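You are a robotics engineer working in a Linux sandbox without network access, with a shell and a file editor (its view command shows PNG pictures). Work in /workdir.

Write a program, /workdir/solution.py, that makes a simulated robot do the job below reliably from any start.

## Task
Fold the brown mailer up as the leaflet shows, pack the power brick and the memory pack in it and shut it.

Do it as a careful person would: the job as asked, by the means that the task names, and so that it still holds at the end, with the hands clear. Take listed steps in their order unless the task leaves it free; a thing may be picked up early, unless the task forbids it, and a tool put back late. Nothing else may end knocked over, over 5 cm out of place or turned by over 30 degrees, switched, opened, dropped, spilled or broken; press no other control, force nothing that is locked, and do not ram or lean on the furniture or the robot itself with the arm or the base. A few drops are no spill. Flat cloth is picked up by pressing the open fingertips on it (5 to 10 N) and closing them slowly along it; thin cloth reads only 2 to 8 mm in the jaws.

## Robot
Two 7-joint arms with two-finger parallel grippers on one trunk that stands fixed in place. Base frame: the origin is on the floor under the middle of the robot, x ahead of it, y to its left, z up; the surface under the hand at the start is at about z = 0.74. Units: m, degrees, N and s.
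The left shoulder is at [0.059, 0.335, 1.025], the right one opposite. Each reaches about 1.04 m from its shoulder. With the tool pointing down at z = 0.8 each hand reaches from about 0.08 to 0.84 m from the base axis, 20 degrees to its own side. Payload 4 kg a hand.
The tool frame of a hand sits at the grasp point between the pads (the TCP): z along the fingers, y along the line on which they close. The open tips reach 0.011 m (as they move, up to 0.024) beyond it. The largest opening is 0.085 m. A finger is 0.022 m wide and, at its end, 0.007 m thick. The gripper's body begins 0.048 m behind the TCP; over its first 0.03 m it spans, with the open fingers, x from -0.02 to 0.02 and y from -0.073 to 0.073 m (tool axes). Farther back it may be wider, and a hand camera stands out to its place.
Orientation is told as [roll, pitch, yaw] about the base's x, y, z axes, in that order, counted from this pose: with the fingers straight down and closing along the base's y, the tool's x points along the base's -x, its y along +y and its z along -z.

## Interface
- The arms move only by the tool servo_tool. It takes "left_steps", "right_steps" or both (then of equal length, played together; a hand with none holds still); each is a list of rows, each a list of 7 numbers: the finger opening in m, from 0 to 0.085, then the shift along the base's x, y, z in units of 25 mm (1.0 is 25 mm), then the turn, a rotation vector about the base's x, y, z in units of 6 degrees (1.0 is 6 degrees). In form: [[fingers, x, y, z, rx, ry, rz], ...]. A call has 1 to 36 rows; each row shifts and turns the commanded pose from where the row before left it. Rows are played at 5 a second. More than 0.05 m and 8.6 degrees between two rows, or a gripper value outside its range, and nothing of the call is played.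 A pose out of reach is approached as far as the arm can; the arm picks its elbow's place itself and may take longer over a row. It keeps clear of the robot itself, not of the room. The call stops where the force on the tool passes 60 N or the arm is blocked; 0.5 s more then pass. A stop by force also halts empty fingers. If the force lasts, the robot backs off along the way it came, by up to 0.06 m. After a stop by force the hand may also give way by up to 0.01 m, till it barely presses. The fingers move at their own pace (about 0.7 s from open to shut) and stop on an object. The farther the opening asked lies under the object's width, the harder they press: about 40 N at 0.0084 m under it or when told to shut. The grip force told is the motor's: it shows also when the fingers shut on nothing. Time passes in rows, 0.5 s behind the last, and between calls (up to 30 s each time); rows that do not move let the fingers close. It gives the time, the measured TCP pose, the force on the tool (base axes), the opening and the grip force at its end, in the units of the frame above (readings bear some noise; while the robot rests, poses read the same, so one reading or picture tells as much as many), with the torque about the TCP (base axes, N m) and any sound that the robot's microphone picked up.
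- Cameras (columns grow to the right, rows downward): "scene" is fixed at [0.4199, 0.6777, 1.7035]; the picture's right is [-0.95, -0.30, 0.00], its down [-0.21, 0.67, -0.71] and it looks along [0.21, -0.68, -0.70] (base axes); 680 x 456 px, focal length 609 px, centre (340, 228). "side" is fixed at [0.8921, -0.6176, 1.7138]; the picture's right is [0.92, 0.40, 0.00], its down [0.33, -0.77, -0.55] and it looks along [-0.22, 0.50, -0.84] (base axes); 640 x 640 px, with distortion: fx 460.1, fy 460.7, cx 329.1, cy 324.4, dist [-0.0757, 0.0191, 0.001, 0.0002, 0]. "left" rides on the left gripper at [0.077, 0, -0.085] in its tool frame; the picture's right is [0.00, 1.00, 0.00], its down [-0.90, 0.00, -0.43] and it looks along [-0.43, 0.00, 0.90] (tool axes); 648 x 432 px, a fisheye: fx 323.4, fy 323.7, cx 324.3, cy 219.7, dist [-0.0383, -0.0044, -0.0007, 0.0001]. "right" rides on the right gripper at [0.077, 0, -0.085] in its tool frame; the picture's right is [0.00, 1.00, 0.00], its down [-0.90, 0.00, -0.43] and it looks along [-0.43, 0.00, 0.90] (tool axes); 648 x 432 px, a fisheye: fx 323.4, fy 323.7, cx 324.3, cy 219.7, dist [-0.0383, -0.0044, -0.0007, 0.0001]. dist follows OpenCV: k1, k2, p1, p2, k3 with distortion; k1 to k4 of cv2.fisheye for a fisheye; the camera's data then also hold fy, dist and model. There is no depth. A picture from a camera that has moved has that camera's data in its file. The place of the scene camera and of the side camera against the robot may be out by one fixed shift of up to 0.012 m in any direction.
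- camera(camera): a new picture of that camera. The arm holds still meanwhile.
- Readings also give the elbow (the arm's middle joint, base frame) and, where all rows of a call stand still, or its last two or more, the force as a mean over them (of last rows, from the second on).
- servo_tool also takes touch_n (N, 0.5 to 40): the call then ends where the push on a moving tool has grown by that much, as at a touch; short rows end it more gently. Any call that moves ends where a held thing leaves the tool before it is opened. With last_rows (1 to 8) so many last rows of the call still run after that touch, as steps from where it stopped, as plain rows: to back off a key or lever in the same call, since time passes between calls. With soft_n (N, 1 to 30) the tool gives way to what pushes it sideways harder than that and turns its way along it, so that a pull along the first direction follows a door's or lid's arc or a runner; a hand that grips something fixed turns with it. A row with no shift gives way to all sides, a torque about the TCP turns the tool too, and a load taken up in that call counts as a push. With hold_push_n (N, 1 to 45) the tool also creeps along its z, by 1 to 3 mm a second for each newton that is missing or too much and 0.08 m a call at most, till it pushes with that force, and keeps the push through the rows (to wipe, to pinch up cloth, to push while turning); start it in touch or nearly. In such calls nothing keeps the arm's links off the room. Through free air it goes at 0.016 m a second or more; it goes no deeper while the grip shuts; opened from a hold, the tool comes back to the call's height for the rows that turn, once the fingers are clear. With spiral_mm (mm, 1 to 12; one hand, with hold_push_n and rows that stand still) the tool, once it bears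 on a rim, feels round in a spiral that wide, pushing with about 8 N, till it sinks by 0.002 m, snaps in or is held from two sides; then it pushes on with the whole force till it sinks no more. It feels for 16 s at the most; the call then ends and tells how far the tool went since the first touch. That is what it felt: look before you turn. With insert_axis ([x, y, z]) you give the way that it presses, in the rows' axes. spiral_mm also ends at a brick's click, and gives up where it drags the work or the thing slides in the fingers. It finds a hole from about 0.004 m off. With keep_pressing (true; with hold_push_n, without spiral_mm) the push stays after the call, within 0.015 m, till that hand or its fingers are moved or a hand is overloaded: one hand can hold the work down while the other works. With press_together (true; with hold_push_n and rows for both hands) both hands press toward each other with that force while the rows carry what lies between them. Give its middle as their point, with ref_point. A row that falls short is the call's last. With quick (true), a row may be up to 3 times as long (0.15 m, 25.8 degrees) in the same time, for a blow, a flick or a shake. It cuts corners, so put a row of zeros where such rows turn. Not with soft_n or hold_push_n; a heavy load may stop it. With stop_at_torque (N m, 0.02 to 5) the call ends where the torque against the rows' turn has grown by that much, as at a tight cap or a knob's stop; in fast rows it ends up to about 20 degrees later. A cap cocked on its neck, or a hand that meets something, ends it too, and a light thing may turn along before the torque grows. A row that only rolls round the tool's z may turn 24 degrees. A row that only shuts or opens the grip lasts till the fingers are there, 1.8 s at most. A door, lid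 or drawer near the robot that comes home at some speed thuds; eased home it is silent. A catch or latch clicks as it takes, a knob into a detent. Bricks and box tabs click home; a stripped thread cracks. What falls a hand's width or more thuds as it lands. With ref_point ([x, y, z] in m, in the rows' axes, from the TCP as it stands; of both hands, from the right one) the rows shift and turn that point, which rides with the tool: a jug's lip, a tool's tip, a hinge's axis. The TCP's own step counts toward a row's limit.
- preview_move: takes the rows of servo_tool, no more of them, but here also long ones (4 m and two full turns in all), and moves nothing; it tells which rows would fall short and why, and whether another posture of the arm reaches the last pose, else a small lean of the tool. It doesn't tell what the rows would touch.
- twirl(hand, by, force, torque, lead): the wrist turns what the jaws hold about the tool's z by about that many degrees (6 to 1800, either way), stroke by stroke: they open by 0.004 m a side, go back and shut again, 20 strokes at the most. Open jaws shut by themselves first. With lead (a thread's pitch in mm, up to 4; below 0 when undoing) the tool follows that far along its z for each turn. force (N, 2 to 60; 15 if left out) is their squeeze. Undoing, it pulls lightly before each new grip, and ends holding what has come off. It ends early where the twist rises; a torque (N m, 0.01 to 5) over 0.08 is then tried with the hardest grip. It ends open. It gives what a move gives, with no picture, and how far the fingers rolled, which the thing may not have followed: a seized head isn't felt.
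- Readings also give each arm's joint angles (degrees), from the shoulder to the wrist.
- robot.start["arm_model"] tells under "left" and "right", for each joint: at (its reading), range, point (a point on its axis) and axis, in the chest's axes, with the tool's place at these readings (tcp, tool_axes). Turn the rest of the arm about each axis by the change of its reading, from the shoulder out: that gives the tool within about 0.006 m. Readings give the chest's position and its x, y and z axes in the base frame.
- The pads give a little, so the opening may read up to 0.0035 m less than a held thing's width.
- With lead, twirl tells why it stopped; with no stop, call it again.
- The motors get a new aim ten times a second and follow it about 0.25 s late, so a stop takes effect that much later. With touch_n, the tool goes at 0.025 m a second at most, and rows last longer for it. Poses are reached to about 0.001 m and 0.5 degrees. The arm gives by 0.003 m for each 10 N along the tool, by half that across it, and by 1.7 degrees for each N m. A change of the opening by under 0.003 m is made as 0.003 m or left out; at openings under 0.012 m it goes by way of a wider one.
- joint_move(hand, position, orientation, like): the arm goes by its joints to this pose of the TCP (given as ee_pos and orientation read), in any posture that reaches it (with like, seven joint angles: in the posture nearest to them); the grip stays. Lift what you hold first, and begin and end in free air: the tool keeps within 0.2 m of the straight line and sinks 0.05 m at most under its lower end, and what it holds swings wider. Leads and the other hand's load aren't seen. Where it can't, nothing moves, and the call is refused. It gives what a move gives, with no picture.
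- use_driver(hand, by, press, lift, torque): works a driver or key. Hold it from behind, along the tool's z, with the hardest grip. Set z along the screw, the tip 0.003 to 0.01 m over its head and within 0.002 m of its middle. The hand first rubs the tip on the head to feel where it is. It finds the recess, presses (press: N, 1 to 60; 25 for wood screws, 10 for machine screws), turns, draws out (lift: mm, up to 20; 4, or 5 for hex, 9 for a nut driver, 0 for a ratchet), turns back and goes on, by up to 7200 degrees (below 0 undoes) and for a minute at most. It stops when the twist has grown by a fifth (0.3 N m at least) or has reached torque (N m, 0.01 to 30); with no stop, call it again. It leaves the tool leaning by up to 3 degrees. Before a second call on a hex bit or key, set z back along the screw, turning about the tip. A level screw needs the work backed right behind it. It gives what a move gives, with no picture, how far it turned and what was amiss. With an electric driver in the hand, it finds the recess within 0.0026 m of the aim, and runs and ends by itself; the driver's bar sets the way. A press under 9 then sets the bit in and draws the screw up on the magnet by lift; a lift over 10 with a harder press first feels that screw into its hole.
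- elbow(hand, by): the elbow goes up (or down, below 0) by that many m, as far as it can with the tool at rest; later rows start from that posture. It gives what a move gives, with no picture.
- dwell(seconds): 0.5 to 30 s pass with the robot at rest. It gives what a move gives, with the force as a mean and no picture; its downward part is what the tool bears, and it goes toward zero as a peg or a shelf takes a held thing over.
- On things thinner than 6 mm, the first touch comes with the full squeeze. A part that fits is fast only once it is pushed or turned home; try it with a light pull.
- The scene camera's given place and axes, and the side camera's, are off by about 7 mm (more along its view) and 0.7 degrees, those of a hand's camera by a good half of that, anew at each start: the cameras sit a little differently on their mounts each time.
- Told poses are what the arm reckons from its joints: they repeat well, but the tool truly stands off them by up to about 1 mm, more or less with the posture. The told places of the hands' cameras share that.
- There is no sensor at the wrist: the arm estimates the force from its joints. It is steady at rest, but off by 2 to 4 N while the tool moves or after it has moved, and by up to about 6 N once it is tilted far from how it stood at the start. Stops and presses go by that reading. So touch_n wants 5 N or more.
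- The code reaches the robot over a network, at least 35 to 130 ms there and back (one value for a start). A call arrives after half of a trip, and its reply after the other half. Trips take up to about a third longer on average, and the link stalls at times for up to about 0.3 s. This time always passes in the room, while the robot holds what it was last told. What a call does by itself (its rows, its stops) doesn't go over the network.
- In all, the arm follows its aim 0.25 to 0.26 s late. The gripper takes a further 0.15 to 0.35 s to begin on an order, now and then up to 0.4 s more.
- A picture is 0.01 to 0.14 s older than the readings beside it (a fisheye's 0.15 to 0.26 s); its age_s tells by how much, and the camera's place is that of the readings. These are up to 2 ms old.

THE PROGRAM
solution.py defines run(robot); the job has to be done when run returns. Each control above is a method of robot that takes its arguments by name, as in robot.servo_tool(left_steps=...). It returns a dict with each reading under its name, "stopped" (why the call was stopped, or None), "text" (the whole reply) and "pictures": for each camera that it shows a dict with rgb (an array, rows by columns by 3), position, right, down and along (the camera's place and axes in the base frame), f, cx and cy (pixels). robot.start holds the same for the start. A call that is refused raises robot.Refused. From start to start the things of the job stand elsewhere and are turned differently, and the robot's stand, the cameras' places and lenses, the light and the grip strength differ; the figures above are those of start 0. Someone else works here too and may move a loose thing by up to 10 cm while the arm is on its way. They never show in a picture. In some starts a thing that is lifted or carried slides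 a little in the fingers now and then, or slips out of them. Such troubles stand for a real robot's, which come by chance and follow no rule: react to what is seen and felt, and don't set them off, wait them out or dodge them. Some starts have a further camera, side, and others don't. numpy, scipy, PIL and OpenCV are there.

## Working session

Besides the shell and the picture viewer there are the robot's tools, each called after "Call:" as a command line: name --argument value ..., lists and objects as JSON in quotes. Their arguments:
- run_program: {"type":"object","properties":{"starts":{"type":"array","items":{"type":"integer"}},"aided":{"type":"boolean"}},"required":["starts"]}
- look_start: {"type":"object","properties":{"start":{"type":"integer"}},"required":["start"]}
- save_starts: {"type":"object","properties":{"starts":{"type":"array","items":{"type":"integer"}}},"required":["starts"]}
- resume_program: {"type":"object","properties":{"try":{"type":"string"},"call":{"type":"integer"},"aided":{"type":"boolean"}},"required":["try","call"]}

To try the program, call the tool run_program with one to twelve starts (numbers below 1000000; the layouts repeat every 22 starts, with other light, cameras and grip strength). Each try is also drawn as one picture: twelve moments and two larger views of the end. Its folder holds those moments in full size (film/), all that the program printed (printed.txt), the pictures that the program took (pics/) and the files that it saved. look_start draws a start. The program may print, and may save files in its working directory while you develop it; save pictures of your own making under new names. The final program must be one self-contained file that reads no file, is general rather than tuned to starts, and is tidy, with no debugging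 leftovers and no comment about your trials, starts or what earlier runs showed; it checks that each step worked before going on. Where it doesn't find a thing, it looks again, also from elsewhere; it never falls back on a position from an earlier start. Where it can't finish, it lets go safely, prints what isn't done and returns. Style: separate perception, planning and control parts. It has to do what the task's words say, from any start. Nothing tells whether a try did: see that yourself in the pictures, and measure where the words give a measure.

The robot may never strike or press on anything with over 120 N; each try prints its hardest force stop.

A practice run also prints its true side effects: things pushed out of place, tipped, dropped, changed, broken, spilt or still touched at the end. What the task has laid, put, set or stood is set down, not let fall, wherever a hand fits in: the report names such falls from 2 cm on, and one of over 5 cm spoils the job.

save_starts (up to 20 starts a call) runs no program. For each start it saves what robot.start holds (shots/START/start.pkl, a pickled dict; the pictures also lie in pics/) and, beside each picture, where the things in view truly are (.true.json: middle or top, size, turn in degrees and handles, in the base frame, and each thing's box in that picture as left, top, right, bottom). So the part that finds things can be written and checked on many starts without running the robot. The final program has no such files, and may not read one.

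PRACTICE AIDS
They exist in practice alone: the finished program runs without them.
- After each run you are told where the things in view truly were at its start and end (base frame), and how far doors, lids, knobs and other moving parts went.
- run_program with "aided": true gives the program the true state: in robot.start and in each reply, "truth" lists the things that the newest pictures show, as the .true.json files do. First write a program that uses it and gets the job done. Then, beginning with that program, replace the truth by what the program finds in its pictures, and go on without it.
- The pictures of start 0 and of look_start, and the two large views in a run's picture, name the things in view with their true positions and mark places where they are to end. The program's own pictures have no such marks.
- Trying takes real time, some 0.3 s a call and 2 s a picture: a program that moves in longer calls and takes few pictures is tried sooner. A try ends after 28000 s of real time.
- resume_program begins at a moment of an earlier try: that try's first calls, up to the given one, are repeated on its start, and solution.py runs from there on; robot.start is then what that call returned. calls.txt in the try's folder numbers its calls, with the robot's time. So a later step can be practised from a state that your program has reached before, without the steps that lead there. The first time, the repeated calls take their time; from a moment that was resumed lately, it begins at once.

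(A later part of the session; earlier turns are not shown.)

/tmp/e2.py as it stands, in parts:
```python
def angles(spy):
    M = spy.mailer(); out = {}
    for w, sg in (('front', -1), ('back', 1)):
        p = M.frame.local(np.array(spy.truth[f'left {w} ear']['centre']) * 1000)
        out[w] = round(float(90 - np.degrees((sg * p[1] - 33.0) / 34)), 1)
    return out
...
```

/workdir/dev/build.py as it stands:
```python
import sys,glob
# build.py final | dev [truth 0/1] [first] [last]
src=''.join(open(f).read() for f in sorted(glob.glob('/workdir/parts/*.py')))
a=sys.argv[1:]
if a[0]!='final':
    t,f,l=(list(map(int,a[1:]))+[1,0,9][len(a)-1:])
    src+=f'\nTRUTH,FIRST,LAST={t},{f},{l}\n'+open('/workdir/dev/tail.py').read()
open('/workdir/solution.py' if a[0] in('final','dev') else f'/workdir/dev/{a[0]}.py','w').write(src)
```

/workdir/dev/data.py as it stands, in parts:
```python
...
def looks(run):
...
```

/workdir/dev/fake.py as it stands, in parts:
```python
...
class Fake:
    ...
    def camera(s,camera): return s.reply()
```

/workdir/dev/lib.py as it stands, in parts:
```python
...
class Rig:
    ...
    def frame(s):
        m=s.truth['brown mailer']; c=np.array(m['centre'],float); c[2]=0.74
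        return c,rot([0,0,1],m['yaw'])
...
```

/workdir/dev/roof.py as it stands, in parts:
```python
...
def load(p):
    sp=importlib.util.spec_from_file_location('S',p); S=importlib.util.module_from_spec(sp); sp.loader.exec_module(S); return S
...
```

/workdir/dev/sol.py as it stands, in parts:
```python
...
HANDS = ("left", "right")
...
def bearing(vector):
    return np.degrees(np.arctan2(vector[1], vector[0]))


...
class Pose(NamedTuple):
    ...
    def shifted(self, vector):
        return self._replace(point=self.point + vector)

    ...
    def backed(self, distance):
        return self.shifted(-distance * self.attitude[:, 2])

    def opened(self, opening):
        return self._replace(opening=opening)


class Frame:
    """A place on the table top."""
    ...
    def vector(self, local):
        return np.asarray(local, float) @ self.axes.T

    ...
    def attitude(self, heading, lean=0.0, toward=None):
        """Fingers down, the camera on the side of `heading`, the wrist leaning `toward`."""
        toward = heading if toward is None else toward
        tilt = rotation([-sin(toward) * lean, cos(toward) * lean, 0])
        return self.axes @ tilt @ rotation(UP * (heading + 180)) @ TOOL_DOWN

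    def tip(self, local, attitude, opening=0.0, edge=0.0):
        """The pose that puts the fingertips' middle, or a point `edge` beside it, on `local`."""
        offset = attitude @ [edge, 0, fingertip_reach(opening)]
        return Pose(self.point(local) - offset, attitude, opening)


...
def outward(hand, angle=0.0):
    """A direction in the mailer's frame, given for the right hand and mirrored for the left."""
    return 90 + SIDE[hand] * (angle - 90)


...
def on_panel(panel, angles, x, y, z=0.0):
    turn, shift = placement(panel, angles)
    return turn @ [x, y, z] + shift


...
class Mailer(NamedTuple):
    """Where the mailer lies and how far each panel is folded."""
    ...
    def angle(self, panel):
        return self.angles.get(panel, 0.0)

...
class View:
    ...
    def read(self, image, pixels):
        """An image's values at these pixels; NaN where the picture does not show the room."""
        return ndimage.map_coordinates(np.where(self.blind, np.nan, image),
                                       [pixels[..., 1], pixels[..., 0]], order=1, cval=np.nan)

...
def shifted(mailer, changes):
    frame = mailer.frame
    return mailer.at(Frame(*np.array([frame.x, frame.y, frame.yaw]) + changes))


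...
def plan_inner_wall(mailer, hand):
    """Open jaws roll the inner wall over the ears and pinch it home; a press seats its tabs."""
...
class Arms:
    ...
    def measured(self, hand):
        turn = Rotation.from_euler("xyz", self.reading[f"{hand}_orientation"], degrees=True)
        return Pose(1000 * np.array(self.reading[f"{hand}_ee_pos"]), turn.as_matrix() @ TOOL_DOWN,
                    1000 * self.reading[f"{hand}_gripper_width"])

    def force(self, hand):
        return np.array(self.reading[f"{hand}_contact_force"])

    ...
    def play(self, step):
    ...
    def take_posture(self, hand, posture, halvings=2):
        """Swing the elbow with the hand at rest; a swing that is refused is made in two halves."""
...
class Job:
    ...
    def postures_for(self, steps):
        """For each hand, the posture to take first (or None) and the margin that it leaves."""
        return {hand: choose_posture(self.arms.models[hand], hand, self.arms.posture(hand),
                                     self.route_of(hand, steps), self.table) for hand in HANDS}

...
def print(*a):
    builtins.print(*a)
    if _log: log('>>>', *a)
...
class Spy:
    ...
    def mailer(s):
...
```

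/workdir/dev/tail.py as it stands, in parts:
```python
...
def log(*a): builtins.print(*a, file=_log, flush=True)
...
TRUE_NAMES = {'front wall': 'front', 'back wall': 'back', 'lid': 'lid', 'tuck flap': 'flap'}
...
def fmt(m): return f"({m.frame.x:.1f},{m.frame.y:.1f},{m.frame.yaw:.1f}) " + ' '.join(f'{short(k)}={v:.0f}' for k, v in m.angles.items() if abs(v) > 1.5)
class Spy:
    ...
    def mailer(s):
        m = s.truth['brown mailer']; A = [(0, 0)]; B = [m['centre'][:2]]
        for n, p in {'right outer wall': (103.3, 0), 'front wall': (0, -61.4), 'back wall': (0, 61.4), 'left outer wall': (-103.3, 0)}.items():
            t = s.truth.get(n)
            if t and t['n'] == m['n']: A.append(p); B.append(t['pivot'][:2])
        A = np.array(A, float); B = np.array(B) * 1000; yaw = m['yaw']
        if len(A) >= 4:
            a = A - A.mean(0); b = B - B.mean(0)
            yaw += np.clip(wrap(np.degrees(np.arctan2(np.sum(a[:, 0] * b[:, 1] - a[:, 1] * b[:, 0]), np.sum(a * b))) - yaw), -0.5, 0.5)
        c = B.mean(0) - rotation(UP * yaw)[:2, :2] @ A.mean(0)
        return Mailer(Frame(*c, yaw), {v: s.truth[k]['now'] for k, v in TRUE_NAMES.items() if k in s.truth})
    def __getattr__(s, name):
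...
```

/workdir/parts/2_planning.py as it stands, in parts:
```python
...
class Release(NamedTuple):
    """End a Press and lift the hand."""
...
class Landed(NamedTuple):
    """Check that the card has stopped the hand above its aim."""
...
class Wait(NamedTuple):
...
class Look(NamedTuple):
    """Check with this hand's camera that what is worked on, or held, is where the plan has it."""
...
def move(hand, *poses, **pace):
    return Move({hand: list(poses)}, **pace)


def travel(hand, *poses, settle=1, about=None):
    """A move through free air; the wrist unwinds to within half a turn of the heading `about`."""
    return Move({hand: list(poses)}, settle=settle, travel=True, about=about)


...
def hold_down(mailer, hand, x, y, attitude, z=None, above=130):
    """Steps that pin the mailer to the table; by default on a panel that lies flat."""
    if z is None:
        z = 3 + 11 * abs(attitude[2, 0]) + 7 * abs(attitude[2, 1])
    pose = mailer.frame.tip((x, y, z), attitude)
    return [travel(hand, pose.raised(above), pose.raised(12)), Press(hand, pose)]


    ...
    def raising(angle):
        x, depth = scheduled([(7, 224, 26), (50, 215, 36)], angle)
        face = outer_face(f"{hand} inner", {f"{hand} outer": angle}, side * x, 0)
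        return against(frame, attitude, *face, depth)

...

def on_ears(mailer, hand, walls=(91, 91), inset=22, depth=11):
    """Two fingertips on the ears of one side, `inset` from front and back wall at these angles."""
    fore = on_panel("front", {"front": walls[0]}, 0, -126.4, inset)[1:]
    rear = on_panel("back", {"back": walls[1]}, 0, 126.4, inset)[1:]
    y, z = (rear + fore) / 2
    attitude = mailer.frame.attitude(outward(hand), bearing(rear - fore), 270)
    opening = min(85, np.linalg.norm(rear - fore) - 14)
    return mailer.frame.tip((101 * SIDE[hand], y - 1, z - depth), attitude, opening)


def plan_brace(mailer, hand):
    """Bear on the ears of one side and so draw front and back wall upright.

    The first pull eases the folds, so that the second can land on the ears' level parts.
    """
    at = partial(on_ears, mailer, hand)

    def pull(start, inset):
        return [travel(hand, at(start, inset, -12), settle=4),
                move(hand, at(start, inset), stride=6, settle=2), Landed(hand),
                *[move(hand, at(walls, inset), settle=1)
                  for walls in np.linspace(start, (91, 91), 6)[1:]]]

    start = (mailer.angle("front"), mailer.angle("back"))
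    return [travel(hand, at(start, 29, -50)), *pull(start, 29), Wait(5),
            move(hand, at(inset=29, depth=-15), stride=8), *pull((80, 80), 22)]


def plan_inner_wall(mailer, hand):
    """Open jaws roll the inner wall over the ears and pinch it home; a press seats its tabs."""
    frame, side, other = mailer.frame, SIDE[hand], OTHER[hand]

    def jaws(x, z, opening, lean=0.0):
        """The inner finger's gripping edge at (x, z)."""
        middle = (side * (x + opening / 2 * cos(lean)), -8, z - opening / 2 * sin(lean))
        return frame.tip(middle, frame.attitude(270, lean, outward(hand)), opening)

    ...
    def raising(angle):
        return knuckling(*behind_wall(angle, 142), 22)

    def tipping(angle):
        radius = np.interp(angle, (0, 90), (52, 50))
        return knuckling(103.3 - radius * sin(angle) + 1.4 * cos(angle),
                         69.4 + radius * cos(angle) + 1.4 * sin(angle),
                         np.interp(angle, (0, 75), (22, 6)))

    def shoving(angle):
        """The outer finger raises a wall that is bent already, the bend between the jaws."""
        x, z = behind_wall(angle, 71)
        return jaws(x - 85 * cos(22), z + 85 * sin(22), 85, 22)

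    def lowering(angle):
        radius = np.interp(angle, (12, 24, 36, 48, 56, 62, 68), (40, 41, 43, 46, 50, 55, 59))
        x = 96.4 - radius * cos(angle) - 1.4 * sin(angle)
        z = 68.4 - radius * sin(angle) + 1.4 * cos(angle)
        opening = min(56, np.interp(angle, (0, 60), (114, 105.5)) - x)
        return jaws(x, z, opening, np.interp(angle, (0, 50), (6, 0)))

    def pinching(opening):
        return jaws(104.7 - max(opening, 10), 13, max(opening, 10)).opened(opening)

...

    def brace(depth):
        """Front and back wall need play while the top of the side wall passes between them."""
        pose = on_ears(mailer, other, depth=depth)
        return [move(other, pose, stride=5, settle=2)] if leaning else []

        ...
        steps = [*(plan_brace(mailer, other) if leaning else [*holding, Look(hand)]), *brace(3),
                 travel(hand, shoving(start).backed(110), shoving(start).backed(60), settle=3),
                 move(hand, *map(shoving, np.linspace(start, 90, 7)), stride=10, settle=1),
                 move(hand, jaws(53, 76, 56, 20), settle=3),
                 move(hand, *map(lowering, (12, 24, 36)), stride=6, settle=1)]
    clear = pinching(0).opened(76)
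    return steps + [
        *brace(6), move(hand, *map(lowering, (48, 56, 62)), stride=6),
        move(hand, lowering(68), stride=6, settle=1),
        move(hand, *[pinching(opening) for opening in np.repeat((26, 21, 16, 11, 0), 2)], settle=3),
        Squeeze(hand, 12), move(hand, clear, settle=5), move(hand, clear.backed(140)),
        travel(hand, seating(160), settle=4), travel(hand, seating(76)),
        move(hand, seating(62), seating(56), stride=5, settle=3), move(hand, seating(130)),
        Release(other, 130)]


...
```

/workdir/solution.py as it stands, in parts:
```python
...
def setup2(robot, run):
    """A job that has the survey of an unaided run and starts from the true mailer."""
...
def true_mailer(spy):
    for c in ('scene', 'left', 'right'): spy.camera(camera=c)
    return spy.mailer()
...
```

View /workdir/view/s166.png

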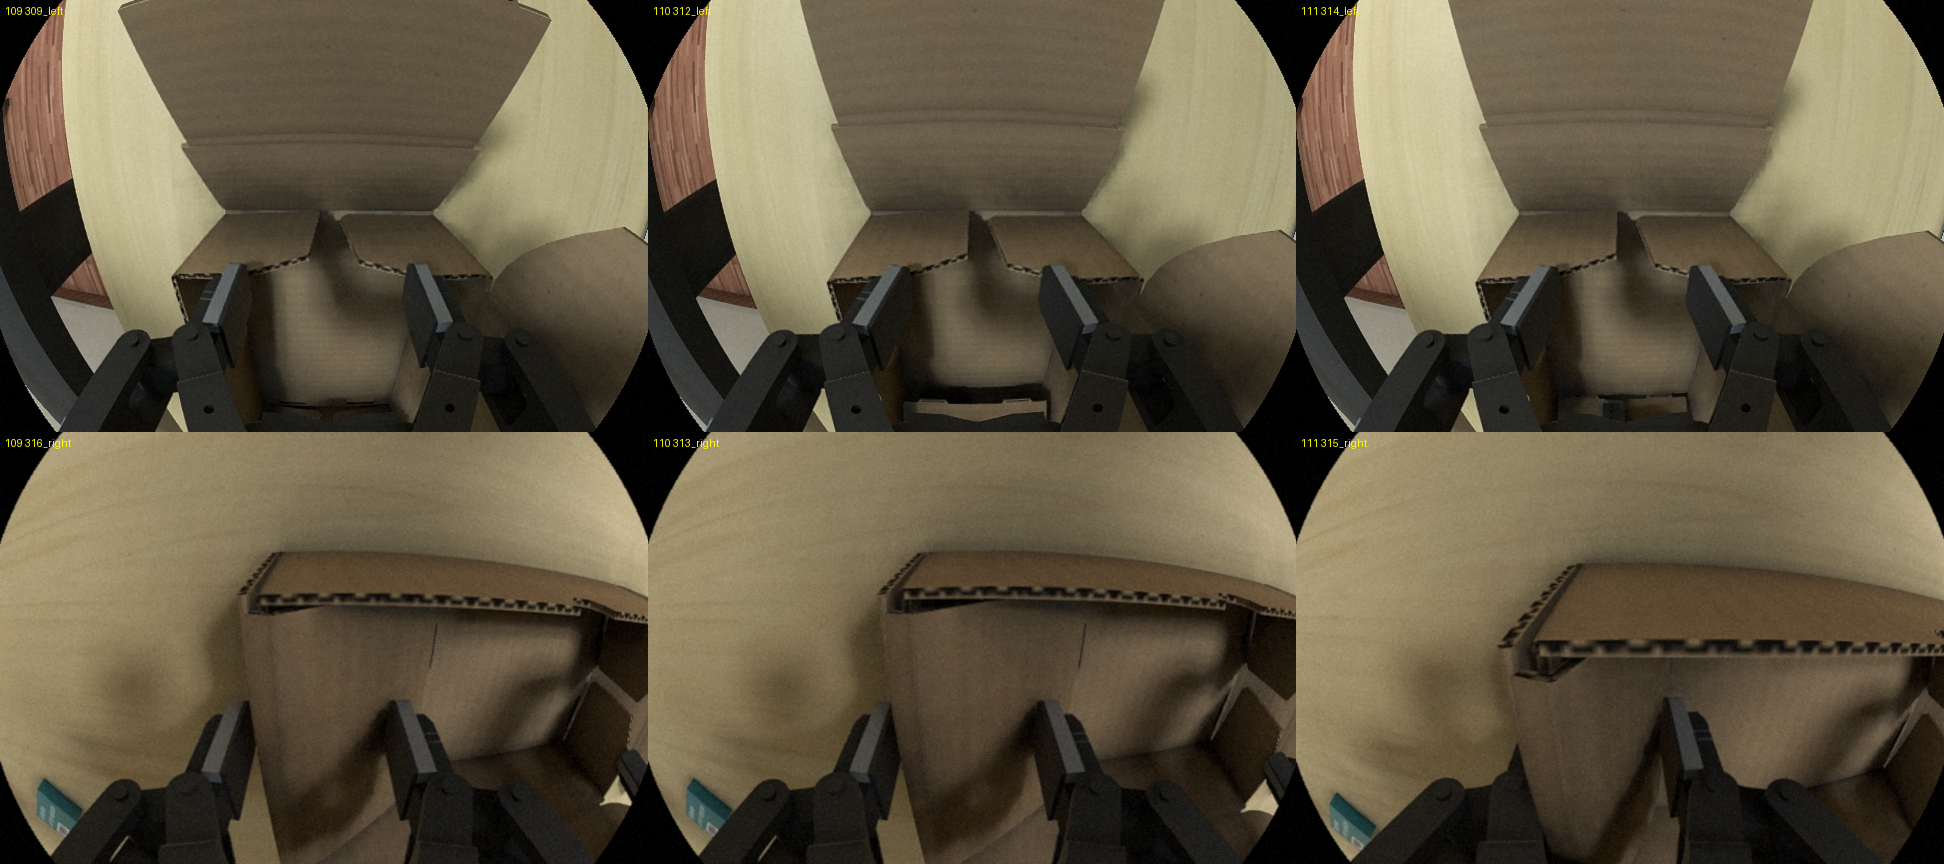

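```bash
cd /workdir && python - <<'E'
import json
L=[json.loads(l) for l in open('runs/110_start166/looks.jsonl')]
t=L[-1]['truth']
for k in ('right back ear','left back ear','right front ear','front wall'): print(k,t[k])
E
ls -d runs/*_start* | sed 's/_start.*//' | sort -u | tail -25 | tr '\n' ' '; for r in 079_start100 087_start112 094_start136 102_start148 106_start160 106_start167; do grep camera runs/$r/calls.txt | awk '{printf "%s ", $1} END{print ""}'; done
```

```text
right back ear {'name': 'brown mailer right back ear', 'centre': [0.591, -0.04, 0.778], 'handles': [[0.568, -0.04, 0.777]], 'moves': 'turns', 'axis': [-0.13, 0.0, -0.99], 'pivot': [0.618, -0.04, 0.776], 'now': 90.0, 'shut_open': [90.0, 0.0], 'n': 4}
left back ear {'name': 'brown mailer left back ear', 'centre': [0.589, 0.161, 0.778], 'handles': [[0.566, 0.162, 0.777]], 'moves': 'turns', 'axis': [0.13, 0.0, 0.99], 'pivot': [0.616, 0.16, 0.776], 'now': 86.7, 'shut_open': [90.0, 0.0], 'n': 4}
right front ear {'name': 'brown mailer right front ear', 'centre': [0.518, -0.041, 0.775], 'handles': [[0.54, -0.041, 0.771]], 'moves': 'turns', 'axis': [-0.02, 0.0, 1.0], 'pivot': [0.49, -0.041, 0.776], 'now': 89.5, 'shut_open': [90.0, 0.0], 'n': 4}
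front wall {'name': 'brown mailer front wall', 'centre': [0.489, 0.059, 0.775], 'moves': 'turns', 'axis': [-0.01, 1.0, 0.0], 'pivot': [0.49, 0.059, 0.741], 'now': 89.0, 'shut_open': [90.0, 0.0], 'n': 4}
runs/087 runs/088 runs/089 runs/090 runs/091 runs/092 runs/093 runs/094 runs/095 runs/096 runs/097 runs/098 runs/099 runs/100 runs/101 runs/102 runs/103 runs/104 runs/105 runs/106 runs/107 runs/108 runs/109 runs/110 runs/111 4 5 7 9 13 15 18 22 24 27 31 42 43 45 56 57 64 65 70 81 82 93 94 119 120 132 133 139 154 155 161 176 177 201 202 227 228 234 277 278 284 304 305 317 318 321 327 336 337 346 347 349 355 364 365 370 380 381 386 396 397 402 415 416 422 436 437 
4 5 7 9 13 15 18 22 24 27 31 42 43 50 51 57 68 69 81 82 106 107 119 120 126 141 142 147 162 163 187 188 213 214 220 263 264 270 290 291 303 304 307 313 322 323 332 333 335 339 346 355 356 361 371 372 377 387 388 393 406 407 413 425 426 
4 5 7 9 13 15 18 22 24 27 31 42 43 45 56 57 66 67 72 83 84 96 97 121 122 134 135 141 156 157 162 177 178 202 203 228 229 235 278 279 286 306 307 318 319 322 328 337 338 347 348 350 356 365 366 371 381 382 387 397 398 403 416 417 422 434 435 
4 5 7 9 13 15 18 22 24 27 31 42 43 50 51 57 68 69 81 82 105 106 117 118 123 138 139 144 159 160 183 184 209 210 216 258 259 265 285 286 288 295 304 305 314 315 317 323 332 333 339 349 350 355 365 366 371 384 385 390 402 403 
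4 5 7 9 13 15 18 22 24 27 31 38 39 41 52 53 55 66 67 74 75 80 91 92 104 105 129 130 142 143 149 164 165 170 185 186 210 211 236 237 243 286 287 293 312 313 325 326 329 335 344 345 354 355 357 363 372 373 378 388 389 394 404 405 410 423 424 430 444 445 
4 5 7 9 13 15 18 22 24 27 31 43 44 51 52 58 69 70 82 83 107 108 119 120 126 141 142 147 162 163 187 188 213 214 220 263 264 270 290 291 293 299 300 302 308 317 318 327 328 330 336 345 346 351 361 362 367 377 378 383 396 397 402 416 417 
```

```bash
cd /workdir && python - <<'E'
p='dev/tail.py'; s=open(p).read()
old="        return Mailer(Frame(*c, yaw), {v: s.truth[k]['now'] for k, v in TRUE_NAMES.items() if k in s.truth})"
new="""        angles = {v: s.truth[k]['now'] for k, v in TRUE_NAMES.items() if k in s.truth}
        for w, sg in (('front', -1), ('back', 1)):
            for h in HANDS:
                e = s.truth.get(f'{h} {w} ear')
                if e and e['n'] > s.truth.get(w + ' wall', {'n': -1})['n'] and abs(e['axis'][2]) > 0.6:
                    up = np.array(e['axis']) * np.sign(e['axis'][2])
                    angles[w] = 90 - np.degrees(np.arcsin(up @ Frame(*c, yaw).vector([0, sg, 0])))
        return Mailer(Frame(*c, yaw), angles)"""
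assert old in s; open(p,'w').write(s.replace(old,new))
E
cat > dev/e166d.py <<'F'
def seen_before(run, name):
    _, looks = pickle.load(open(f'/workdir/dev/chain_{run}.pkl', 'rb'))
    u, f, a, _ = [l for l in looks if l[0][-1] == name][0]
    return Mailer(Frame(*f), a)
def roll(job, spy, steps):
    for hand, (posture, _) in job.postures_for(steps).items():
        if posture is not None: job.arms.take_posture(hand, posture)
    for i, step in enumerate(steps):
        if isinstance(step, Look): spy.camera(camera='right'); continue
        job.arms.play(step)
def run(robot):
    spy, job = setup2(robot, '106_start166')
    job.mailer = seen_before('106_start166', '322_right')
    log('true', fmt(true_mailer(spy))); log('seen', fmt(job.mailer))
    roll(job, spy, plan_inner_wall(job.mailer, 'right'))
    log('end', fmt(true_mailer(spy)))
F
bash dev/exp.sh 1 < dev/e166d.py
```

```text
(no output)
```

Call:
resume_program --try "106_start166" --call 229 --aided true

```text
start 166: the program ran to its end; ended at 668 s after 51 calls; force stops 0; side effects: none; picture: runs/112_start166/film.png
truly, at the start (base frame, m): brown mailer middle [0.523, 0.04, 0.741], turned -88.0 degrees; power brick middle [0.686, 0.352, 0.752], turned -131.0 degrees; brown mailer inside top [0.527, 0.04, 0.743], turned -88.0 degrees; memory pack middle [0.709, -0.197, 0.749], turned -4.0 degrees; brown mailer left inner wall middle [0.517, 0.251, 0.741], turned to 0.0 degrees (shut 90.0, open 0.0); brown mailer left wall top middle [0.518, 0.215, 0.741], turned to 0.0 degrees (shut 90.0, open 0.0); brown mailer left outer wall middle [0.519, 0.177, 0.741], turned to 0.0 degrees (shut 90.0, open 0.0); brown mailer left front ear middle [0.425, 0.164, 0.741], turned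 to -0.0 degrees (shut 90.0, open 0.0); brown mailer right inner wall middle [0.53, -0.172, 0.741], turned to 0.0 degrees (shut 90.0, open 0.0); brown mailer right wall top middle [0.529, -0.135, 0.741], turned to 0.0 degrees (shut 90.0, open 0.0); brown mailer left back ear middle [0.614, 0.17, 0.741], turned to 0.0 degrees (shut 90.0, open 0.0); brown mailer right outer wall middle [0.528, -0.098, 0.741], turned to 0.0 degrees (shut 90.0, open 0.0); brown mailer right front ear middle [0.433, -0.091, 0.741], turned to -0.0 degrees (shut 90.0, open 0.0); brown mailer right back ear middle [0.621, -0.085, 0.741], turned to 0.0 degrees (shut 90.0, open 0.0); brown mailer front wall middle [0.428, 0.037, 0.741], turned to 0.0 degrees (shut 90.0, open 0.0); brown mailer left lid wing middle [0.71, 0.163, 0.741], turned to 0.0 degrees (shut 90.0, open 0.0)
truly, at the end (base frame, m): brown mailer middle [0.551, 0.059, 0.741], turned -90.0 degrees; power brick middle [0.724, 0.42, 0.752], turned 52.0 degrees; brown mailer inside top [0.555, 0.059, 0.743], turned -90.0 degrees; memory pack middle [0.723, -0.308, 0.749], turned 137.0 degrees; brown mailer right lid wing middle [0.619, -0.057, 0.87], turned to 0.1 degrees (shut 90.0, open 0.0); brown mailer right wall top middle [0.552, -0.041, 0.809], turned to 91.9 degrees (shut 90.0, open 0.0); brown mailer left lid wing middle [0.617, 0.177, 0.87], turned to -1.0 degrees (shut 90.0, open 0.0); brown mailer right inner wall middle [0.552, -0.037, 0.776], turned to 87.5 degrees (shut 90.0, open 0.0); brown mailer right outer wall middle [0.552, -0.044, 0.776], turned to 89.6 degrees (shut 90.0, open 0.0); brown mailer right front ear middle [0.518, -0.041, 0.774], turned to 89.5 degrees (shut 90.0, open 0.0); brown mailer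 tuck flap middle [0.621, 0.06, 0.96], turned to 1.1 degrees (shut 90.0, open 0.0); brown mailer lid middle [0.618, 0.06, 0.869], turned to -0.7 degrees (shut 90.0, open 0.0); brown mailer right back ear middle [0.587, -0.04, 0.775], turned to 89.5 degrees (shut 90.0, open 0.0); brown mailer left inner wall middle [0.55, 0.243, 0.814], turned to 1.1 degrees (shut 90.0, open 0.0); brown mailer front wall middle [0.49, 0.059, 0.775], turned to 89.9 degrees (shut 90.0, open 0.0); brown mailer back wall middle [0.614, 0.06, 0.776], turned to 88.2 degrees (shut 90.0, open 0.0)
truly, parts that move: brown mailer left inner wall turns from 90 (shut) to 0 (open) degrees: 0 at the start, 0 to 1.3 on the way, 1.1 at the end; brown mailer left wall top turns from 90 (shut) to 0 (open) degrees: 0 at the start, 0 to 1.3 on the way, 1.1 at the end; brown mailer left outer wall turns from 90 (shut) to 0 (open) degrees: 0 at the start, 0 to 45.2 on the way, 41.3 at the end; brown mailer left front ear turns from 90 (shut) to 0 (open) degrees: -0 at the start, -0 to 88.3 on the way, 86 at the end; brown mailer right inner wall turns from 90 (shut) to 0 (open) degrees: 0 at the start, 0 to 108.1 on the way, 87.5 at the end; brown mailer right wall top turns from 90 (shut) to 0 (open) degrees: 0 at the start, 0 to 98.1 on the way, 91.9 at the end; brown mailer left back ear turns from 90 (shut) to 0 (open) degrees: 0 at the start, 0 to 88 on the way, 84.1 at the end; brown mailer right outer wall turns from 90 (shut) to 0 (open) degrees: 0 at the start, 0 to 93.3 on the way, 89.6 at the end
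```

```bash
cd /workdir; cat > dev/cut2.sh <<'E'
#!/bin/bash
cat $(ls -d /workdir/runs/*_start* | sort | tail -1)/log.txt | sed -E 's/ (LT|LI|LW|RW|lid|flap|LO)=-?[0-9]+//g; s/ e-?[0-9]+ / /; s/ [0-9]+s servo//; s/stopped in row.*left the tool.*/left tool/' | cut -c1-150
E
bash dev/cut2.sh
```

```text
true (550.7,60.0,-89.0) LFE=87 RFE=85 RBE=85 RO=44 front=78 back=68
seen (549.4,58.7,-89.1) front=79 back=68 LFE=85 LBE=83 RFE=85 RBE=84 RO=46
[4] 586s joint R0(210,-18,270) f[1,-1,2] g0 | (550.7,60.0,-89.0) LFE=87 RFE=85 RBE=85 RO=44 front=78 back=68
[5] L22(-56,-9,17) f[0,0,1] g0 | (550.6,60.0,-89.1) front=79 LBE=87
[6] L6(-57,-9,3) f[-2,-4,15] g0 | 
[7] L4(-57,-9,3) f[-3,-4,25] g0 | (550.6,59.8,-89.3)
[8] L3(-57,-9,3) f[-1,-2,25] g0 | (550.8,59.8,-89.5)
[10] R36(251,-9,67) f[0,0,1] g56 | front=78
[11] R2(251,-9,66) f[1,-1,0] g56 | 
[12] R24(91,-9,81) f[2,0,5] g56 | RFE=105 RBE=105 RO=93 RT=52 RI=18
[13] R2(92,-9,82) f[1,1,5] g56 | RFE=99 RBE=103 RO=92 RI=19
[14] L4(-56,-9,23) f[0,1,1] g0 | RFE=98 RBE=102 RI=20
[15] L3(-57,-10,102) f[0,0,2] g0 | (550.8,59.9,-89.4)
[16] L3(-100,4,119) f[0,0,1] g80 | (551.0,60.0,-89.0)
[17] L5(-100,4,84) f[-1,1,1] g85 | RFE=97 RI=21
[18] L6(-99,8,69) f[-1,1,14] g87 | front=83 RFE=98 RBE=100 RO=91 RI=22
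[19] L2(-99,4,66) f[1,0,5] g82 | front=85 back=78 LFE=88 LBE=88 RFE=90 RBE=94 RO=90 RT=55 RI=20
   ! left tool
[20] L2(-99,4,63) f[1,2,8] g83 | front=87 back=81 LBE=87 RBE=92
[21] L2(-99,2,61) f[2,1,6] g75 | front=89 back=85 LFE=87 RBE=90 RI=19
[22] L2(-99,1,60) f[1,1,6] g67 | front=90 back=88 RT=56
[23] L2(-99,-1,59) f[1,1,6] g58 | back=89
[24] L2(-99,-1,57) f[1,0,7] g50 | front=92 LFE=88
[25] 631s dwell | 
[26] L4(-99,-2,80) f[0,0,1] g48 | front=83 back=83 LFE=87 LBE=86 RI=18
[27] L5(-99,-4,79) f[0,0,2] g85 | 
[28] L6(-99,1,66) f[0,0,13] g87 | front=88 LBE=87
[29] L2(-99,1,65) f[0,0,14] g81 | front=91 back=85 LBE=88
[30] L2(-99,1,65) f[0,0,13] g80 | LFE=88
[31] L2(-99,1,64) f[1,-1,14] g71 | front=92 back=88
[32] L2(-99,0,64) f[1,-2,15] g68 | 
[33] L2(-99,-1,64) f[1,-5,18] g61 | back=91
[34] L5(-100,-2,66) f[1,0,1] g59 | front=88 back=87 LFE=87 LBE=86 RT=57
   ! left tool
[35] L3(-99,-3,67) f[1,0,1] g62 | front=85 back=83 LFE=88 RT=56
[36] R10(86,-9,45) f[1,0,1] g48 | (550.8,60.4,-89.5) LFE=87 RT=71 RI=56
[37] L4(-99,-2,65) f[0,0,8] g64 | front=89 back=86 RBE=89 RO=89 RT=74 RI=55
[38] R6(89,-9,21) f[-2,1,2] g36 | front=90 back=87 RT=97
[39] R3(91,-9,14) f[0,2,2] g32 | RBE=90 RT=98 RI=61
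[40] R13(100,-10,14) f[-1,1,2] g9 | (551.3,59.5,-89.2) back=88 LFE=86 LBE=84 RO=90 RT=72 RI=108
[41] R6(100,-9,24) f[1,0,0] g76 | (551.1,59.4,-89.5) RT=76 RI=103
[42] R4(101,-10,163) f[2,-1,1] g76 | (551.3,59.4,-89.4)
[43] R5(98,-10,160) f[0,1,0] g0 | RT=77
[44] R4(98,-10,75) f[1,0,0] g0 | (551.0,59.3,-89.0) RI=102
[45] R8(96,-9,70) f[4,-6,23] g0 | RT=93 RI=87
   ! heard: click, click
[46] R2(97,-9,130) f[2,0,1] g0 | (551.1,59.4,-89.5) RT=92 RI=88
[47] L3(-99,-5,84) f[0,0,1] g62 | (551.3,59.3,-90.0)
[48] L4(-99,-4,194) f[1,0,1] g62 | (551.3,59.3,-89.6)
end (551.3,59.3,-89.6) front=90 back=88 LFE=86 LBE=84 RFE=90 RBE=90 RO=90 RT=92 RI=88
```

```bash
cd /workdir && python - <<'E'
p='parts/2_planning.py'; s=open(p).read()
a=s.index('def plan_brace('); b=s.index('def plan_inner_wall(')
s=s[:a]+'''def plan_brace(mailer, hand, start, inset, depth):
    """Bear on the ears of one side and so draw front and back wall upright from `start`."""
    at = partial(on_ears, mailer, hand)
    return [travel(hand, at(start, inset, -12), settle=4),
            move(hand, at(start, inset, depth), stride=6, settle=2), Landed(hand),
            *[move(hand, at(walls, inset, depth), settle=1)
              for walls in np.linspace(start, (91, 91), 6)[1:]]]


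'''+s[b:]
a=s.index('    def brace(depth):'); b=s.index('        move(hand, lowering(68), stride=6, settle=1),')
s=s[:a]+'''    outer, walls = mailer.angle(f"{hand} outer"), (mailer.angle("front"), mailer.angle("back"))
    if mailer.angle(f"{hand} top") + mailer.angle(f"{hand} inner") < 60:
        start = min(60, outer - 5)
        standing_up = [travel(hand, raising(start).shifted(frame.vector([30 * side, 0, 80])),
                              raising(start).shifted(frame.vector([15 * side, 0, 5]))),
                       move(hand, *map(raising, np.linspace(start, 90, 6)),
                            *map(tipping, range(15, 76, 15)), stride=12, settle=1),
                       move(hand, tipping(75).shifted(frame.vector([3 * side, 0, 0])), settle=1)]
        level = tipping(90)
    else:
        start, level = outer - 6, jaws(53, 76, 56, 20)
        standing_up = [travel(hand, shoving(start).backed(110), shoving(start).backed(60), settle=3),
                       move(hand, *map(shoving, np.linspace(start, 90, 7)), stride=10, settle=1)]
    easing, bracing = [], []
    if min(walls) < 85:
        easing = [Release(other, 100), travel(other, on_ears(mailer, other, walls, 29, -50)),
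                  *plan_brace(mailer, other, walls, 29, 11), Wait(5),
                  move(other, on_ears(mailer, other, (91, 91), 29, -15), stride=8)]
        bracing = plan_brace(mailer, other, (81, 81), 22, 8)
    clear = pinching(0).opened(76)
    return [
        *hold_down(mailer, other, -58 * side, -8, frame.attitude(outward(other), 7)), Look(hand),
        *standing_up, *easing, move(hand, level, *map(lowering, (12, 24, 36)), stride=6, settle=1),
        *bracing, move(hand, *map(lowering, (48, 56, 62)), stride=6),
'''+s[b:]
s=s.replace("def on_ears(mailer, hand, walls=(91, 91), inset=22, depth=11):","def on_ears(mailer, hand, walls, inset, depth):")
open(p,'w').write(s)
E
sed -n '/^def on_ears/,/^# For each angle of the fold: the hand.s heading, its lean, and which way it leans.$/p' parts/2_planning.py | tail -45; bash dev/exp.sh 1 < dev/e166d.py
```

```text
        radius = np.interp(angle, (12, 24, 36, 48, 56, 62, 68), (40, 41, 43, 46, 50, 55, 59))
        x = 96.4 - radius * cos(angle) - 1.4 * sin(angle)
        z = 68.4 - radius * sin(angle) + 1.4 * cos(angle)
        opening = min(56, np.interp(angle, (0, 60), (114, 105.5)) - x)
        return jaws(x, z, opening, np.interp(angle, (0, 50), (6, 0)))

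    def pinching(opening):
        return jaws(104.7 - max(opening, 10), 13, max(opening, 10)).opened(opening)

    def seating(z):
        return frame.tip((97 * side, -8, z), frame.attitude(270))

    outer, walls = mailer.angle(f"{hand} outer"), (mailer.angle("front"), mailer.angle("back"))
    if mailer.angle(f"{hand} top") + mailer.angle(f"{hand} inner") < 60:
        start = min(60, outer - 5)
        standing_up = [travel(hand, raising(start).shifted(frame.vector([30 * side, 0, 80])),
                              raising(start).shifted(frame.vector([15 * side, 0, 5]))),
                       move(hand, *map(raising, np.linspace(start, 90, 6)),
                            *map(tipping, range(15, 76, 15)), stride=12, settle=1),
                       move(hand, tipping(75).shifted(frame.vector([3 * side, 0, 0])), settle=1)]
        level = tipping(90)
    else:
        start, level = outer - 6, jaws(53, 76, 56, 20)
        standing_up = [travel(hand, shoving(start).backed(110), shoving(start).backed(60), settle=3),
                       move(hand, *map(shoving, np.linspace(start, 90, 7)), stride=10, settle=1)]
    easing, bracing = [], []
    if min(walls) < 85:
        easing = [Release(other, 100), travel(other, on_ears(mailer, other, walls, 29, -50)),
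                  *plan_brace(mailer, other, walls, 29, 11), Wait(5),
                  move(other, on_ears(mailer, other, (91, 91), 29, -15), stride=8)]
        bracing = plan_brace(mailer, other, (81, 81), 22, 8)
    clear = pinching(0).opened(76)
    return [
        *hold_down(mailer, other, -58 * side, -8, frame.attitude(outward(other), 7)), Look(hand),
        *standing_up, *easing, move(hand, level, *map(lowering, (12, 24, 36)), stride=6, settle=1),
        *bracing, move(hand, *map(lowering, (48, 56, 62)), stride=6),
        move(hand, lowering(68), stride=6, settle=1),
        move(hand, *[pinching(opening) for opening in np.repeat((26, 21, 16, 11, 0), 2)], settle=3),
        Squeeze(hand, 12), move(hand, clear, settle=5), move(hand, clear.backed(140)),
        travel(hand, seating(160), settle=4), travel(hand, seating(76)),
        move(hand, seating(62), seating(56), stride=5, settle=3), move(hand, seating(130)),
        Release(other, 130)]


# For each angle of the fold: the hand's heading, its lean, and which way it leans.
```

Call:
resume_program --try "106_start166" --call 229 --aided true

```text
start 166: the program ran to its end; ended at 668 s after 50 calls; force stops 0; side effects: none; picture: runs/113_start166/film.png
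truly, at the start (base frame, m): brown mailer middle [0.523, 0.04, 0.741], turned -88.0 degrees; power brick middle [0.686, 0.352, 0.752], turned -131.0 degrees; brown mailer inside top [0.527, 0.04, 0.743], turned -88.0 degrees; memory pack middle [0.709, -0.197, 0.749], turned -4.0 degrees; brown mailer left inner wall middle [0.517, 0.251, 0.741], turned to 0.0 degrees (shut 90.0, open 0.0); brown mailer left wall top middle [0.518, 0.215, 0.741], turned to 0.0 degrees (shut 90.0, open 0.0); brown mailer left outer wall middle [0.519, 0.177, 0.741], turned to 0.0 degrees (shut 90.0, open 0.0); brown mailer left front ear middle [0.425, 0.164, 0.741], turned to -0.0 degrees (shut 90.0, open 0.0); brown mailer right inner wall middle [0.53, -0.172, 0.741], turned to 0.0 degrees (shut 90.0, open 0.0); brown mailer right wall top middle [0.529, -0.135, 0.741], turned to 0.0 degrees (shut 90.0, open 0.0); brown mailer left back ear middle [0.614, 0.17, 0.741], turned to 0.0 degrees (shut 90.0, open 0.0); brown mailer right outer wall middle [0.528, -0.098, 0.741], turned to 0.0 degrees (shut 90.0, open 0.0); brown mailer right front ear middle [0.433, -0.091, 0.741], turned to -0.0 degrees (shut 90.0, open 0.0); brown mailer right back ear middle [0.621, -0.085, 0.741], turned to 0.0 degrees (shut 90.0, open 0.0); brown mailer front wall middle [0.428, 0.037, 0.741], turned to 0.0 degrees (shut 90.0, open 0.0); brown mailer left lid wing middle [0.71, 0.163, 0.741], turned to 0.0 degrees (shut 90.0, open 0.0)
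truly, at the end (base frame, m): brown mailer middle [0.552, 0.059, 0.741], turned -89.0 degrees; power brick middle [0.724, 0.42, 0.752], turned 52.0 degrees; brown mailer inside top [0.556, 0.059, 0.743], turned -89.0 degrees; memory pack middle [0.723, -0.308, 0.749], turned 137.0 degrees; brown mailer right inner wall middle [0.554, -0.056, 0.814], turned to 62.5 degrees (shut 90.0, open 0.0); brown mailer right wall top middle [0.554, -0.087, 0.798], turned to 44.4 degrees (shut 90.0, open 0.0); brown mailer right lid wing middle [0.648, -0.057, 0.866], turned to 0.1 degrees (shut 90.0, open 0.0); brown mailer right front ear middle [0.513, -0.044, 0.779], turned to 84.7 degrees (shut 90.0, open 0.0); brown mailer right back ear middle [0.596, -0.042, 0.78], turned to 85.5 degrees (shut 90.0, open 0.0); brown mailer right outer wall middle [0.554, -0.066, 0.768], turned to 50.5 degrees (shut 90.0, open 0.0); brown mailer left lid wing middle [0.645, 0.178, 0.866], turned to -0.5 degrees (shut 90.0, open 0.0); brown mailer lid middle [0.647, 0.06, 0.865], turned to -1.3 degrees (shut 90.0, open 0.0); brown mailer tuck flap middle [0.67, 0.061, 0.952], turned to 1.1 degrees (shut 90.0, open 0.0); brown mailer left inner wall middle [0.55, 0.243, 0.814], turned to 1.1 degrees (shut 90.0, open 0.0); brown mailer front wall middle [0.484, 0.058, 0.775], turned to 78.7 degrees (shut 90.0, open 0.0); brown mailer back wall middle [0.622, 0.06, 0.775], turned to 75.8 degrees (shut 90.0, open 0.0)
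truly, parts that move: brown mailer left inner wall turns from 90 (shut) to 0 (open) degrees: 0 at the start, 0 to 1.3 on the way, 1.1 at the end; brown mailer left wall top turns from 90 (shut) to 0 (open) degrees: 0 at the start, 0 to 1.3 on the way, 1 at the end; brown mailer left outer wall turns from 90 (shut) to 0 (open) degrees: 0 at the start, 0 to 45.2 on the way, 41.2 at the end; brown mailer left front ear turns from 90 (shut) to 0 (open) degrees: -0 at the start, -0 to 88.3 on the way, 86.5 at the end; brown mailer right inner wall turns from 90 (shut) to 0 (open) degrees: 0 at the start, 0 to 110.8 on the way, 62.5 at the end; brown mailer right wall top turns from 90 (shut) to 0 (open) degrees: 0 at the start, 0 to 77.9 on the way, 44.4 at the end; brown mailer left back ear turns from 90 (shut) to 0 (open) degrees: 0 at the start, 0 to 87.8 on the way, 85.2 at the end; brown mailer right outer wall turns from 90 (shut) to 0 (open) degrees: 0 at the start, 0 to 93.3 on the way, 50.5 at the end
```

```bash
cd /workdir; bash dev/cut2.sh | tail -38
```

```text
[14] L4(-56,-10,23) f[0,2,1] g0 | RFE=98 RBE=102 RI=20
[15] L3(-56,-10,103) f[0,0,0] g0 | (550.6,60.0,-89.2) RFE=97 RI=21
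[16] L3(-101,5,122) f[0,1,1] g85 | (550.7,60.0,-89.0)
[17] L5(-99,4,83) f[0,0,1] g85 | 
[18] L6(-99,8,69) f[1,1,12] g87 | front=83 LFE=88 RFE=98 RBE=100 RO=91
[19] L2(-99,5,64) f[2,0,8] g82 | front=89 back=80 RFE=90 RBE=93 RO=90 RT=55 RI=20
[20] L2(-99,2,63) f[1,-1,9] g74 | (550.3,60.0,-89.0) front=91 back=84 LFE=87 RBE=90
[21] L2(-99,1,62) f[1,0,8] g67 | front=92 back=87 LFE=88 LBE=88 RT=56 RI=19
[22] L2(-99,-1,62) f[0,-1,10] g58 | (550.7,60.0,-89.0) LBE=87
[23] L2(-99,-3,63) f[0,1,5] g48 | (551.0,60.0,-89.0) front=91 back=85 RI=18
   ! left tool
[24] L2(-99,-2,62) f[0,-3,16] g50 | front=92 back=87 LBE=86
[25] 632s dwell | 
[26] L4(-100,-2,79) f[0,-1,1] g48 | front=85 back=85 LFE=87 LBE=85
[27] R10(87,-9,44) f[1,0,4] g49 | (551.1,61.7,-89.4) front=83 back=83 RT=70 RI=58
[28] L5(-98,-4,79) f[0,1,1] g85 | (551.1,61.4,-89.5) RT=71
[29] L5(-98,-1,66) f[0,0,10] g86 | front=86 back=84 LBE=86 RT=72
[30] L2(-98,-1,65) f[0,1,11] g78 | front=90 back=86 RI=57
[31] L2(-98,-1,65) f[0,0,10] g76 | back=87 RO=89
[32] L2(-98,0,65) f[1,-1,10] g71 | (551.0,61.3,-89.0) front=91 back=88 LFE=88 LBE=87
[33] L2(-98,-2,65) f[1,-2,11] g66 | back=90
[34] L2(-98,-3,65) f[0,0,3] g61 | back=89 RO=88 RI=56
   ! left tool
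[35] L2(-98,-2,64) f[-1,-2,14] g62 | RBE=89
[36] R6(90,-9,21) f[-1,0,2] g36 | (551.1,61.1,-89.5) RT=78 RI=76
[37] R3(91,-8,15) f[-1,-1,1] g32 | RBE=90 RO=89 RT=77 RI=82
[38] R13(100,-10,13) f[0,0,0] g9 | (551.8,59.9,-89.4) RO=90 RT=69 RI=111
   ! left tool
[39] R5(100,-9,13) f[2,0,1] g9 | (551.8,59.6,-89.5) LBE=86
[40] R6(100,-10,23) f[1,0,3] g76 | (552.1,59.7,-89.4) LFE=87 RFE=89 RBE=89 RO=87 RT=60 RI=85
[41] R4(100,-11,163) f[2,-1,0] g76 | (552.4,59.2,-89.2) front=90 LBE=85 RT=44 RI=62
[42] R5(97,-11,160) f[1,1,1] g0 | 
[43] R4(97,-11,75) f[2,0,3] g0 | (552.3,59.3,-89.0) front=91 RFE=87 RBE=86 RO=51 RT=48 RI=68
[44] R8(97,-10,70) f[2,-4,23] g0 | front=90 RFE=88 RBE=88 RO=50 RI=72
[45] R2(98,-12,130) f[4,1,1] g0 | (552.4,59.3,-89.0) RFE=87 RT=44 RI=62
[46] L3(-99,-2,85) f[0,1,0] g61 | (552.3,59.3,-89.0) front=78 back=76 LFE=86 RFE=85 RBE=86
[47] L4(-99,-3,194) f[0,0,1] g61 | (552.3,59.1,-89.1) front=79
end (552.3,59.1,-89.1) front=79 back=76 LFE=86 LBE=85 RFE=85 RBE=86 RO=50 RT=44 RI=62
```

```bash
cd /workdir && wc -l runs/113_start166/calls.txt && sed -n 254,258p runs/113_start166/calls.txt && cat dev/e166d.py | sed '/^def run/,$d' > dev/ecommon.py && cat dev/ecommon.py - > dev/e166e.py <<'F'
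def ears_pose(mailer, walls, inset, depth, dy, tilt):
    fore = on_panel("front", {"front": walls[0]}, 0, -126.4, inset)[1:] + (0, tilt)
    rear = on_panel("back", {"back": walls[1]}, 0, 126.4, inset)[1:]
    y, z = (rear + fore) / 2
    attitude = mailer.frame.attitude(outward('left'), bearing(rear - fore), 270)
    return mailer.frame.tip((-101, y - 1 + dy, z - tilt / 2 - depth), attitude, min(85, np.linalg.norm(rear - fore) - 14))
VARIANTS = {
 'V0': ([(91, 91)], 22, 6, 0), 'V1': ([(91, 91)], 18, 6, 0), 'V2': ([(91, 91)], 18, 8, 0),
 'V3': ([(85, 83), (85, 88)], 22, 6, 0), 'V5': ([(84, 84), (87, 87), (90, 90)], 22, 7, 1.5),
 'V6': ([(84, 84), (87, 87), (90, 90)], 22, 7, 3), 'V7': ([(84, 84), (87, 87), (90, 90)], 22, 4, 0)}
def run(robot):
    spy, job = setup2(robot, '106_start166')
    m = seen_before('106_start166', '322_right')
    true_mailer(spy); spy.camera(camera='side'); t = spy.mailer(); log('true', fmt(t))
    job.arms.aims['right'] = job.arms.aims['right'].opened(48.5)
    out = open('out.txt', 'w')
    for dy in (0, -2.5, 2.5):
        for name, (walls, inset, depth, tilt) in VARIANTS.items():
            t = spy.mailer(); m = m.at(t.frame)
            at = lambda w, d: ears_pose(m, w, inset, d, dy, tilt)
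            job.arms.play(travel('left', at(walls[0], -8), settle=4)); a = spy.mailer()
            line = f"{name} dy{dy:+.1f} free {a.angle('front'):.1f}/{a.angle('back'):.1f}"
            for i, w in enumerate(walls):
                job.arms.play(move('left', at(w, depth), stride=5, settle=2 if i == 0 else 1)); a = spy.mailer()
                line += f" | {a.angle('front'):.1f}/{a.angle('back'):.1f} f{job.arms.force('left')[2]:.0f} g{job.arms.measured('left').opening - at(w, depth).opening:+.0f} RT{a.angle('right top'):.0f}"
            job.arms.play(move('left', at(walls[-1], -8), stride=8))
            out.write(line + f" box{a.frame.x:.1f}\n"); out.flush()
F
bash dev/exp.sh 1 < dev/e166e.py
```

```text
279 runs/113_start166/calls.txt
254 632.0 s dwell
255 633.3 s servo_tool
256 635.9 s servo_tool
257 637.4 s servo_tool
258 639.0 s servo_tool
```

Call:
resume_program --try "113_start166" --call 256 --aided true

```text
start 166: the program ran to its end; ended at 765 s after 97 calls; force stops 0; side effects: mailer right side is still touched; mailer right inner is still touched; picture: runs/114_start166/film.png
truly, at the start (base frame, m): brown mailer middle [0.523, 0.04, 0.741], turned -88.0 degrees; power brick middle [0.686, 0.352, 0.752], turned -131.0 degrees; brown mailer inside top [0.527, 0.04, 0.743], turned -88.0 degrees; memory pack middle [0.709, -0.197, 0.749], turned -4.0 degrees; brown mailer left inner wall middle [0.517, 0.251, 0.741], turned to 0.0 degrees (shut 90.0, open 0.0); brown mailer left wall top middle [0.518, 0.215, 0.741], turned to 0.0 degrees (shut 90.0, open 0.0); brown mailer left outer wall middle [0.519, 0.177, 0.741], turned to 0.0 degrees (shut 90.0, open 0.0); brown mailer left front ear middle [0.425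, 0.164, 0.741], turned to -0.0 degrees (shut 90.0, open 0.0); brown mailer right inner wall middle [0.53, -0.172, 0.741], turned to 0.0 degrees (shut 90.0, open 0.0); brown mailer right wall top middle [0.529, -0.135, 0.741], turned to 0.0 degrees (shut 90.0, open 0.0); brown mailer left back ear middle [0.614, 0.17, 0.741], turned to 0.0 degrees (shut 90.0, open 0.0); brown mailer right outer wall middle [0.528, -0.098, 0.741], turned to 0.0 degrees (shut 90.0, open 0.0); brown mailer right front ear middle [0.433, -0.091, 0.741], turned to -0.0 degrees (shut 90.0, open 0.0); brown mailer right back ear middle [0.621, -0.085, 0.741], turned to 0.0 degrees (shut 90.0, open 0.0); brown mailer front wall middle [0.428, 0.037, 0.741], turned to 0.0 degrees (shut 90.0, open 0.0); brown mailer left lid wing middle [0.71, 0.163, 0.741], turned to 0.0 degrees (shut 90.0, open 0.0)
truly, at the end (base frame, m): brown mailer middle [0.552, 0.06, 0.741], turned -90.0 degrees; power brick middle [0.724, 0.42, 0.752], turned 52.0 degrees; brown mailer inside top [0.556, 0.06, 0.743], turned -90.0 degrees; memory pack middle [0.723, -0.308, 0.749], turned 137.0 degrees; brown mailer right inner wall middle [0.552, -0.013, 0.795], turned to 52.5 degrees (shut 90.0, open 0.0); brown mailer right wall top middle [0.552, -0.045, 0.811], turned to 71.6 degrees (shut 90.0, open 0.0); brown mailer right outer wall middle [0.552, -0.046, 0.776], turned to 85.9 degrees (shut 90.0, open 0.0); brown mailer right front ear middle [0.514, -0.041, 0.777], turned to 88.8 degrees (shut 90.0, open 0.0); brown mailer right back ear middle [0.59, -0.041, 0.777], turned to 88.8 degrees (shut 90.0, open 0.0); brown mailer left back ear middle [0.59, 0.162, 0.777], turned to 86.1 degrees (shut 90.0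, open 0.0); brown mailer left front ear middle [0.514, 0.161, 0.777], turned to 87.1 degrees (shut 90.0, open 0.0); brown mailer left wall top middle [0.551, 0.22, 0.785], turned to 0.9 degrees (shut 90.0, open 0.0); brown mailer left outer wall middle [0.551, 0.19, 0.762], turned to 37.4 degrees (shut 90.0, open 0.0); brown mailer left lid wing middle [0.63, 0.177, 0.869], turned to -1.2 degrees (shut 90.0, open 0.0); brown mailer left inner wall middle [0.551, 0.248, 0.808], turned to 1.0 degrees (shut 90.0, open 0.0); brown mailer front wall middle [0.486, 0.059, 0.775], turned to 83.1 degrees (shut 90.0, open 0.0)
truly, parts that move: brown mailer left inner wall turns from 90 (shut) to 0 (open) degrees: 0 at the start, 0 to 1.3 on the way, 1 at the end; brown mailer left wall top turns from 90 (shut) to 0 (open) degrees: 0 at the start, 0 to 1.3 on the way, 0.9 at the end; brown mailer left outer wall turns from 90 (shut) to 0 (open) degrees: 0 at the start, 0 to 45.2 on the way, 37.4 at the end; brown mailer left front ear turns from 90 (shut) to 0 (open) degrees: -0 at the start, -0 to 88.3 on the way, 87.1 at the end; brown mailer right inner wall turns from 90 (shut) to 0 (open) degrees: 0 at the start, 0 to 58 on the way, 52.5 at the end; brown mailer right wall top turns from 90 (shut) to 0 (open) degrees: 0 at the start, 0 to 73.9 on the way, 71.6 at the end; brown mailer left back ear turns from 90 (shut) to 0 (open) degrees: 0 at the start, 0 to 87.8 on the way, 86.1 at the end; brown mailer right outer wall turns from 90 (shut) to 0 (open) degrees: 0 at the start, 0 to 93.3 on the way, 85.9 at the end
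```

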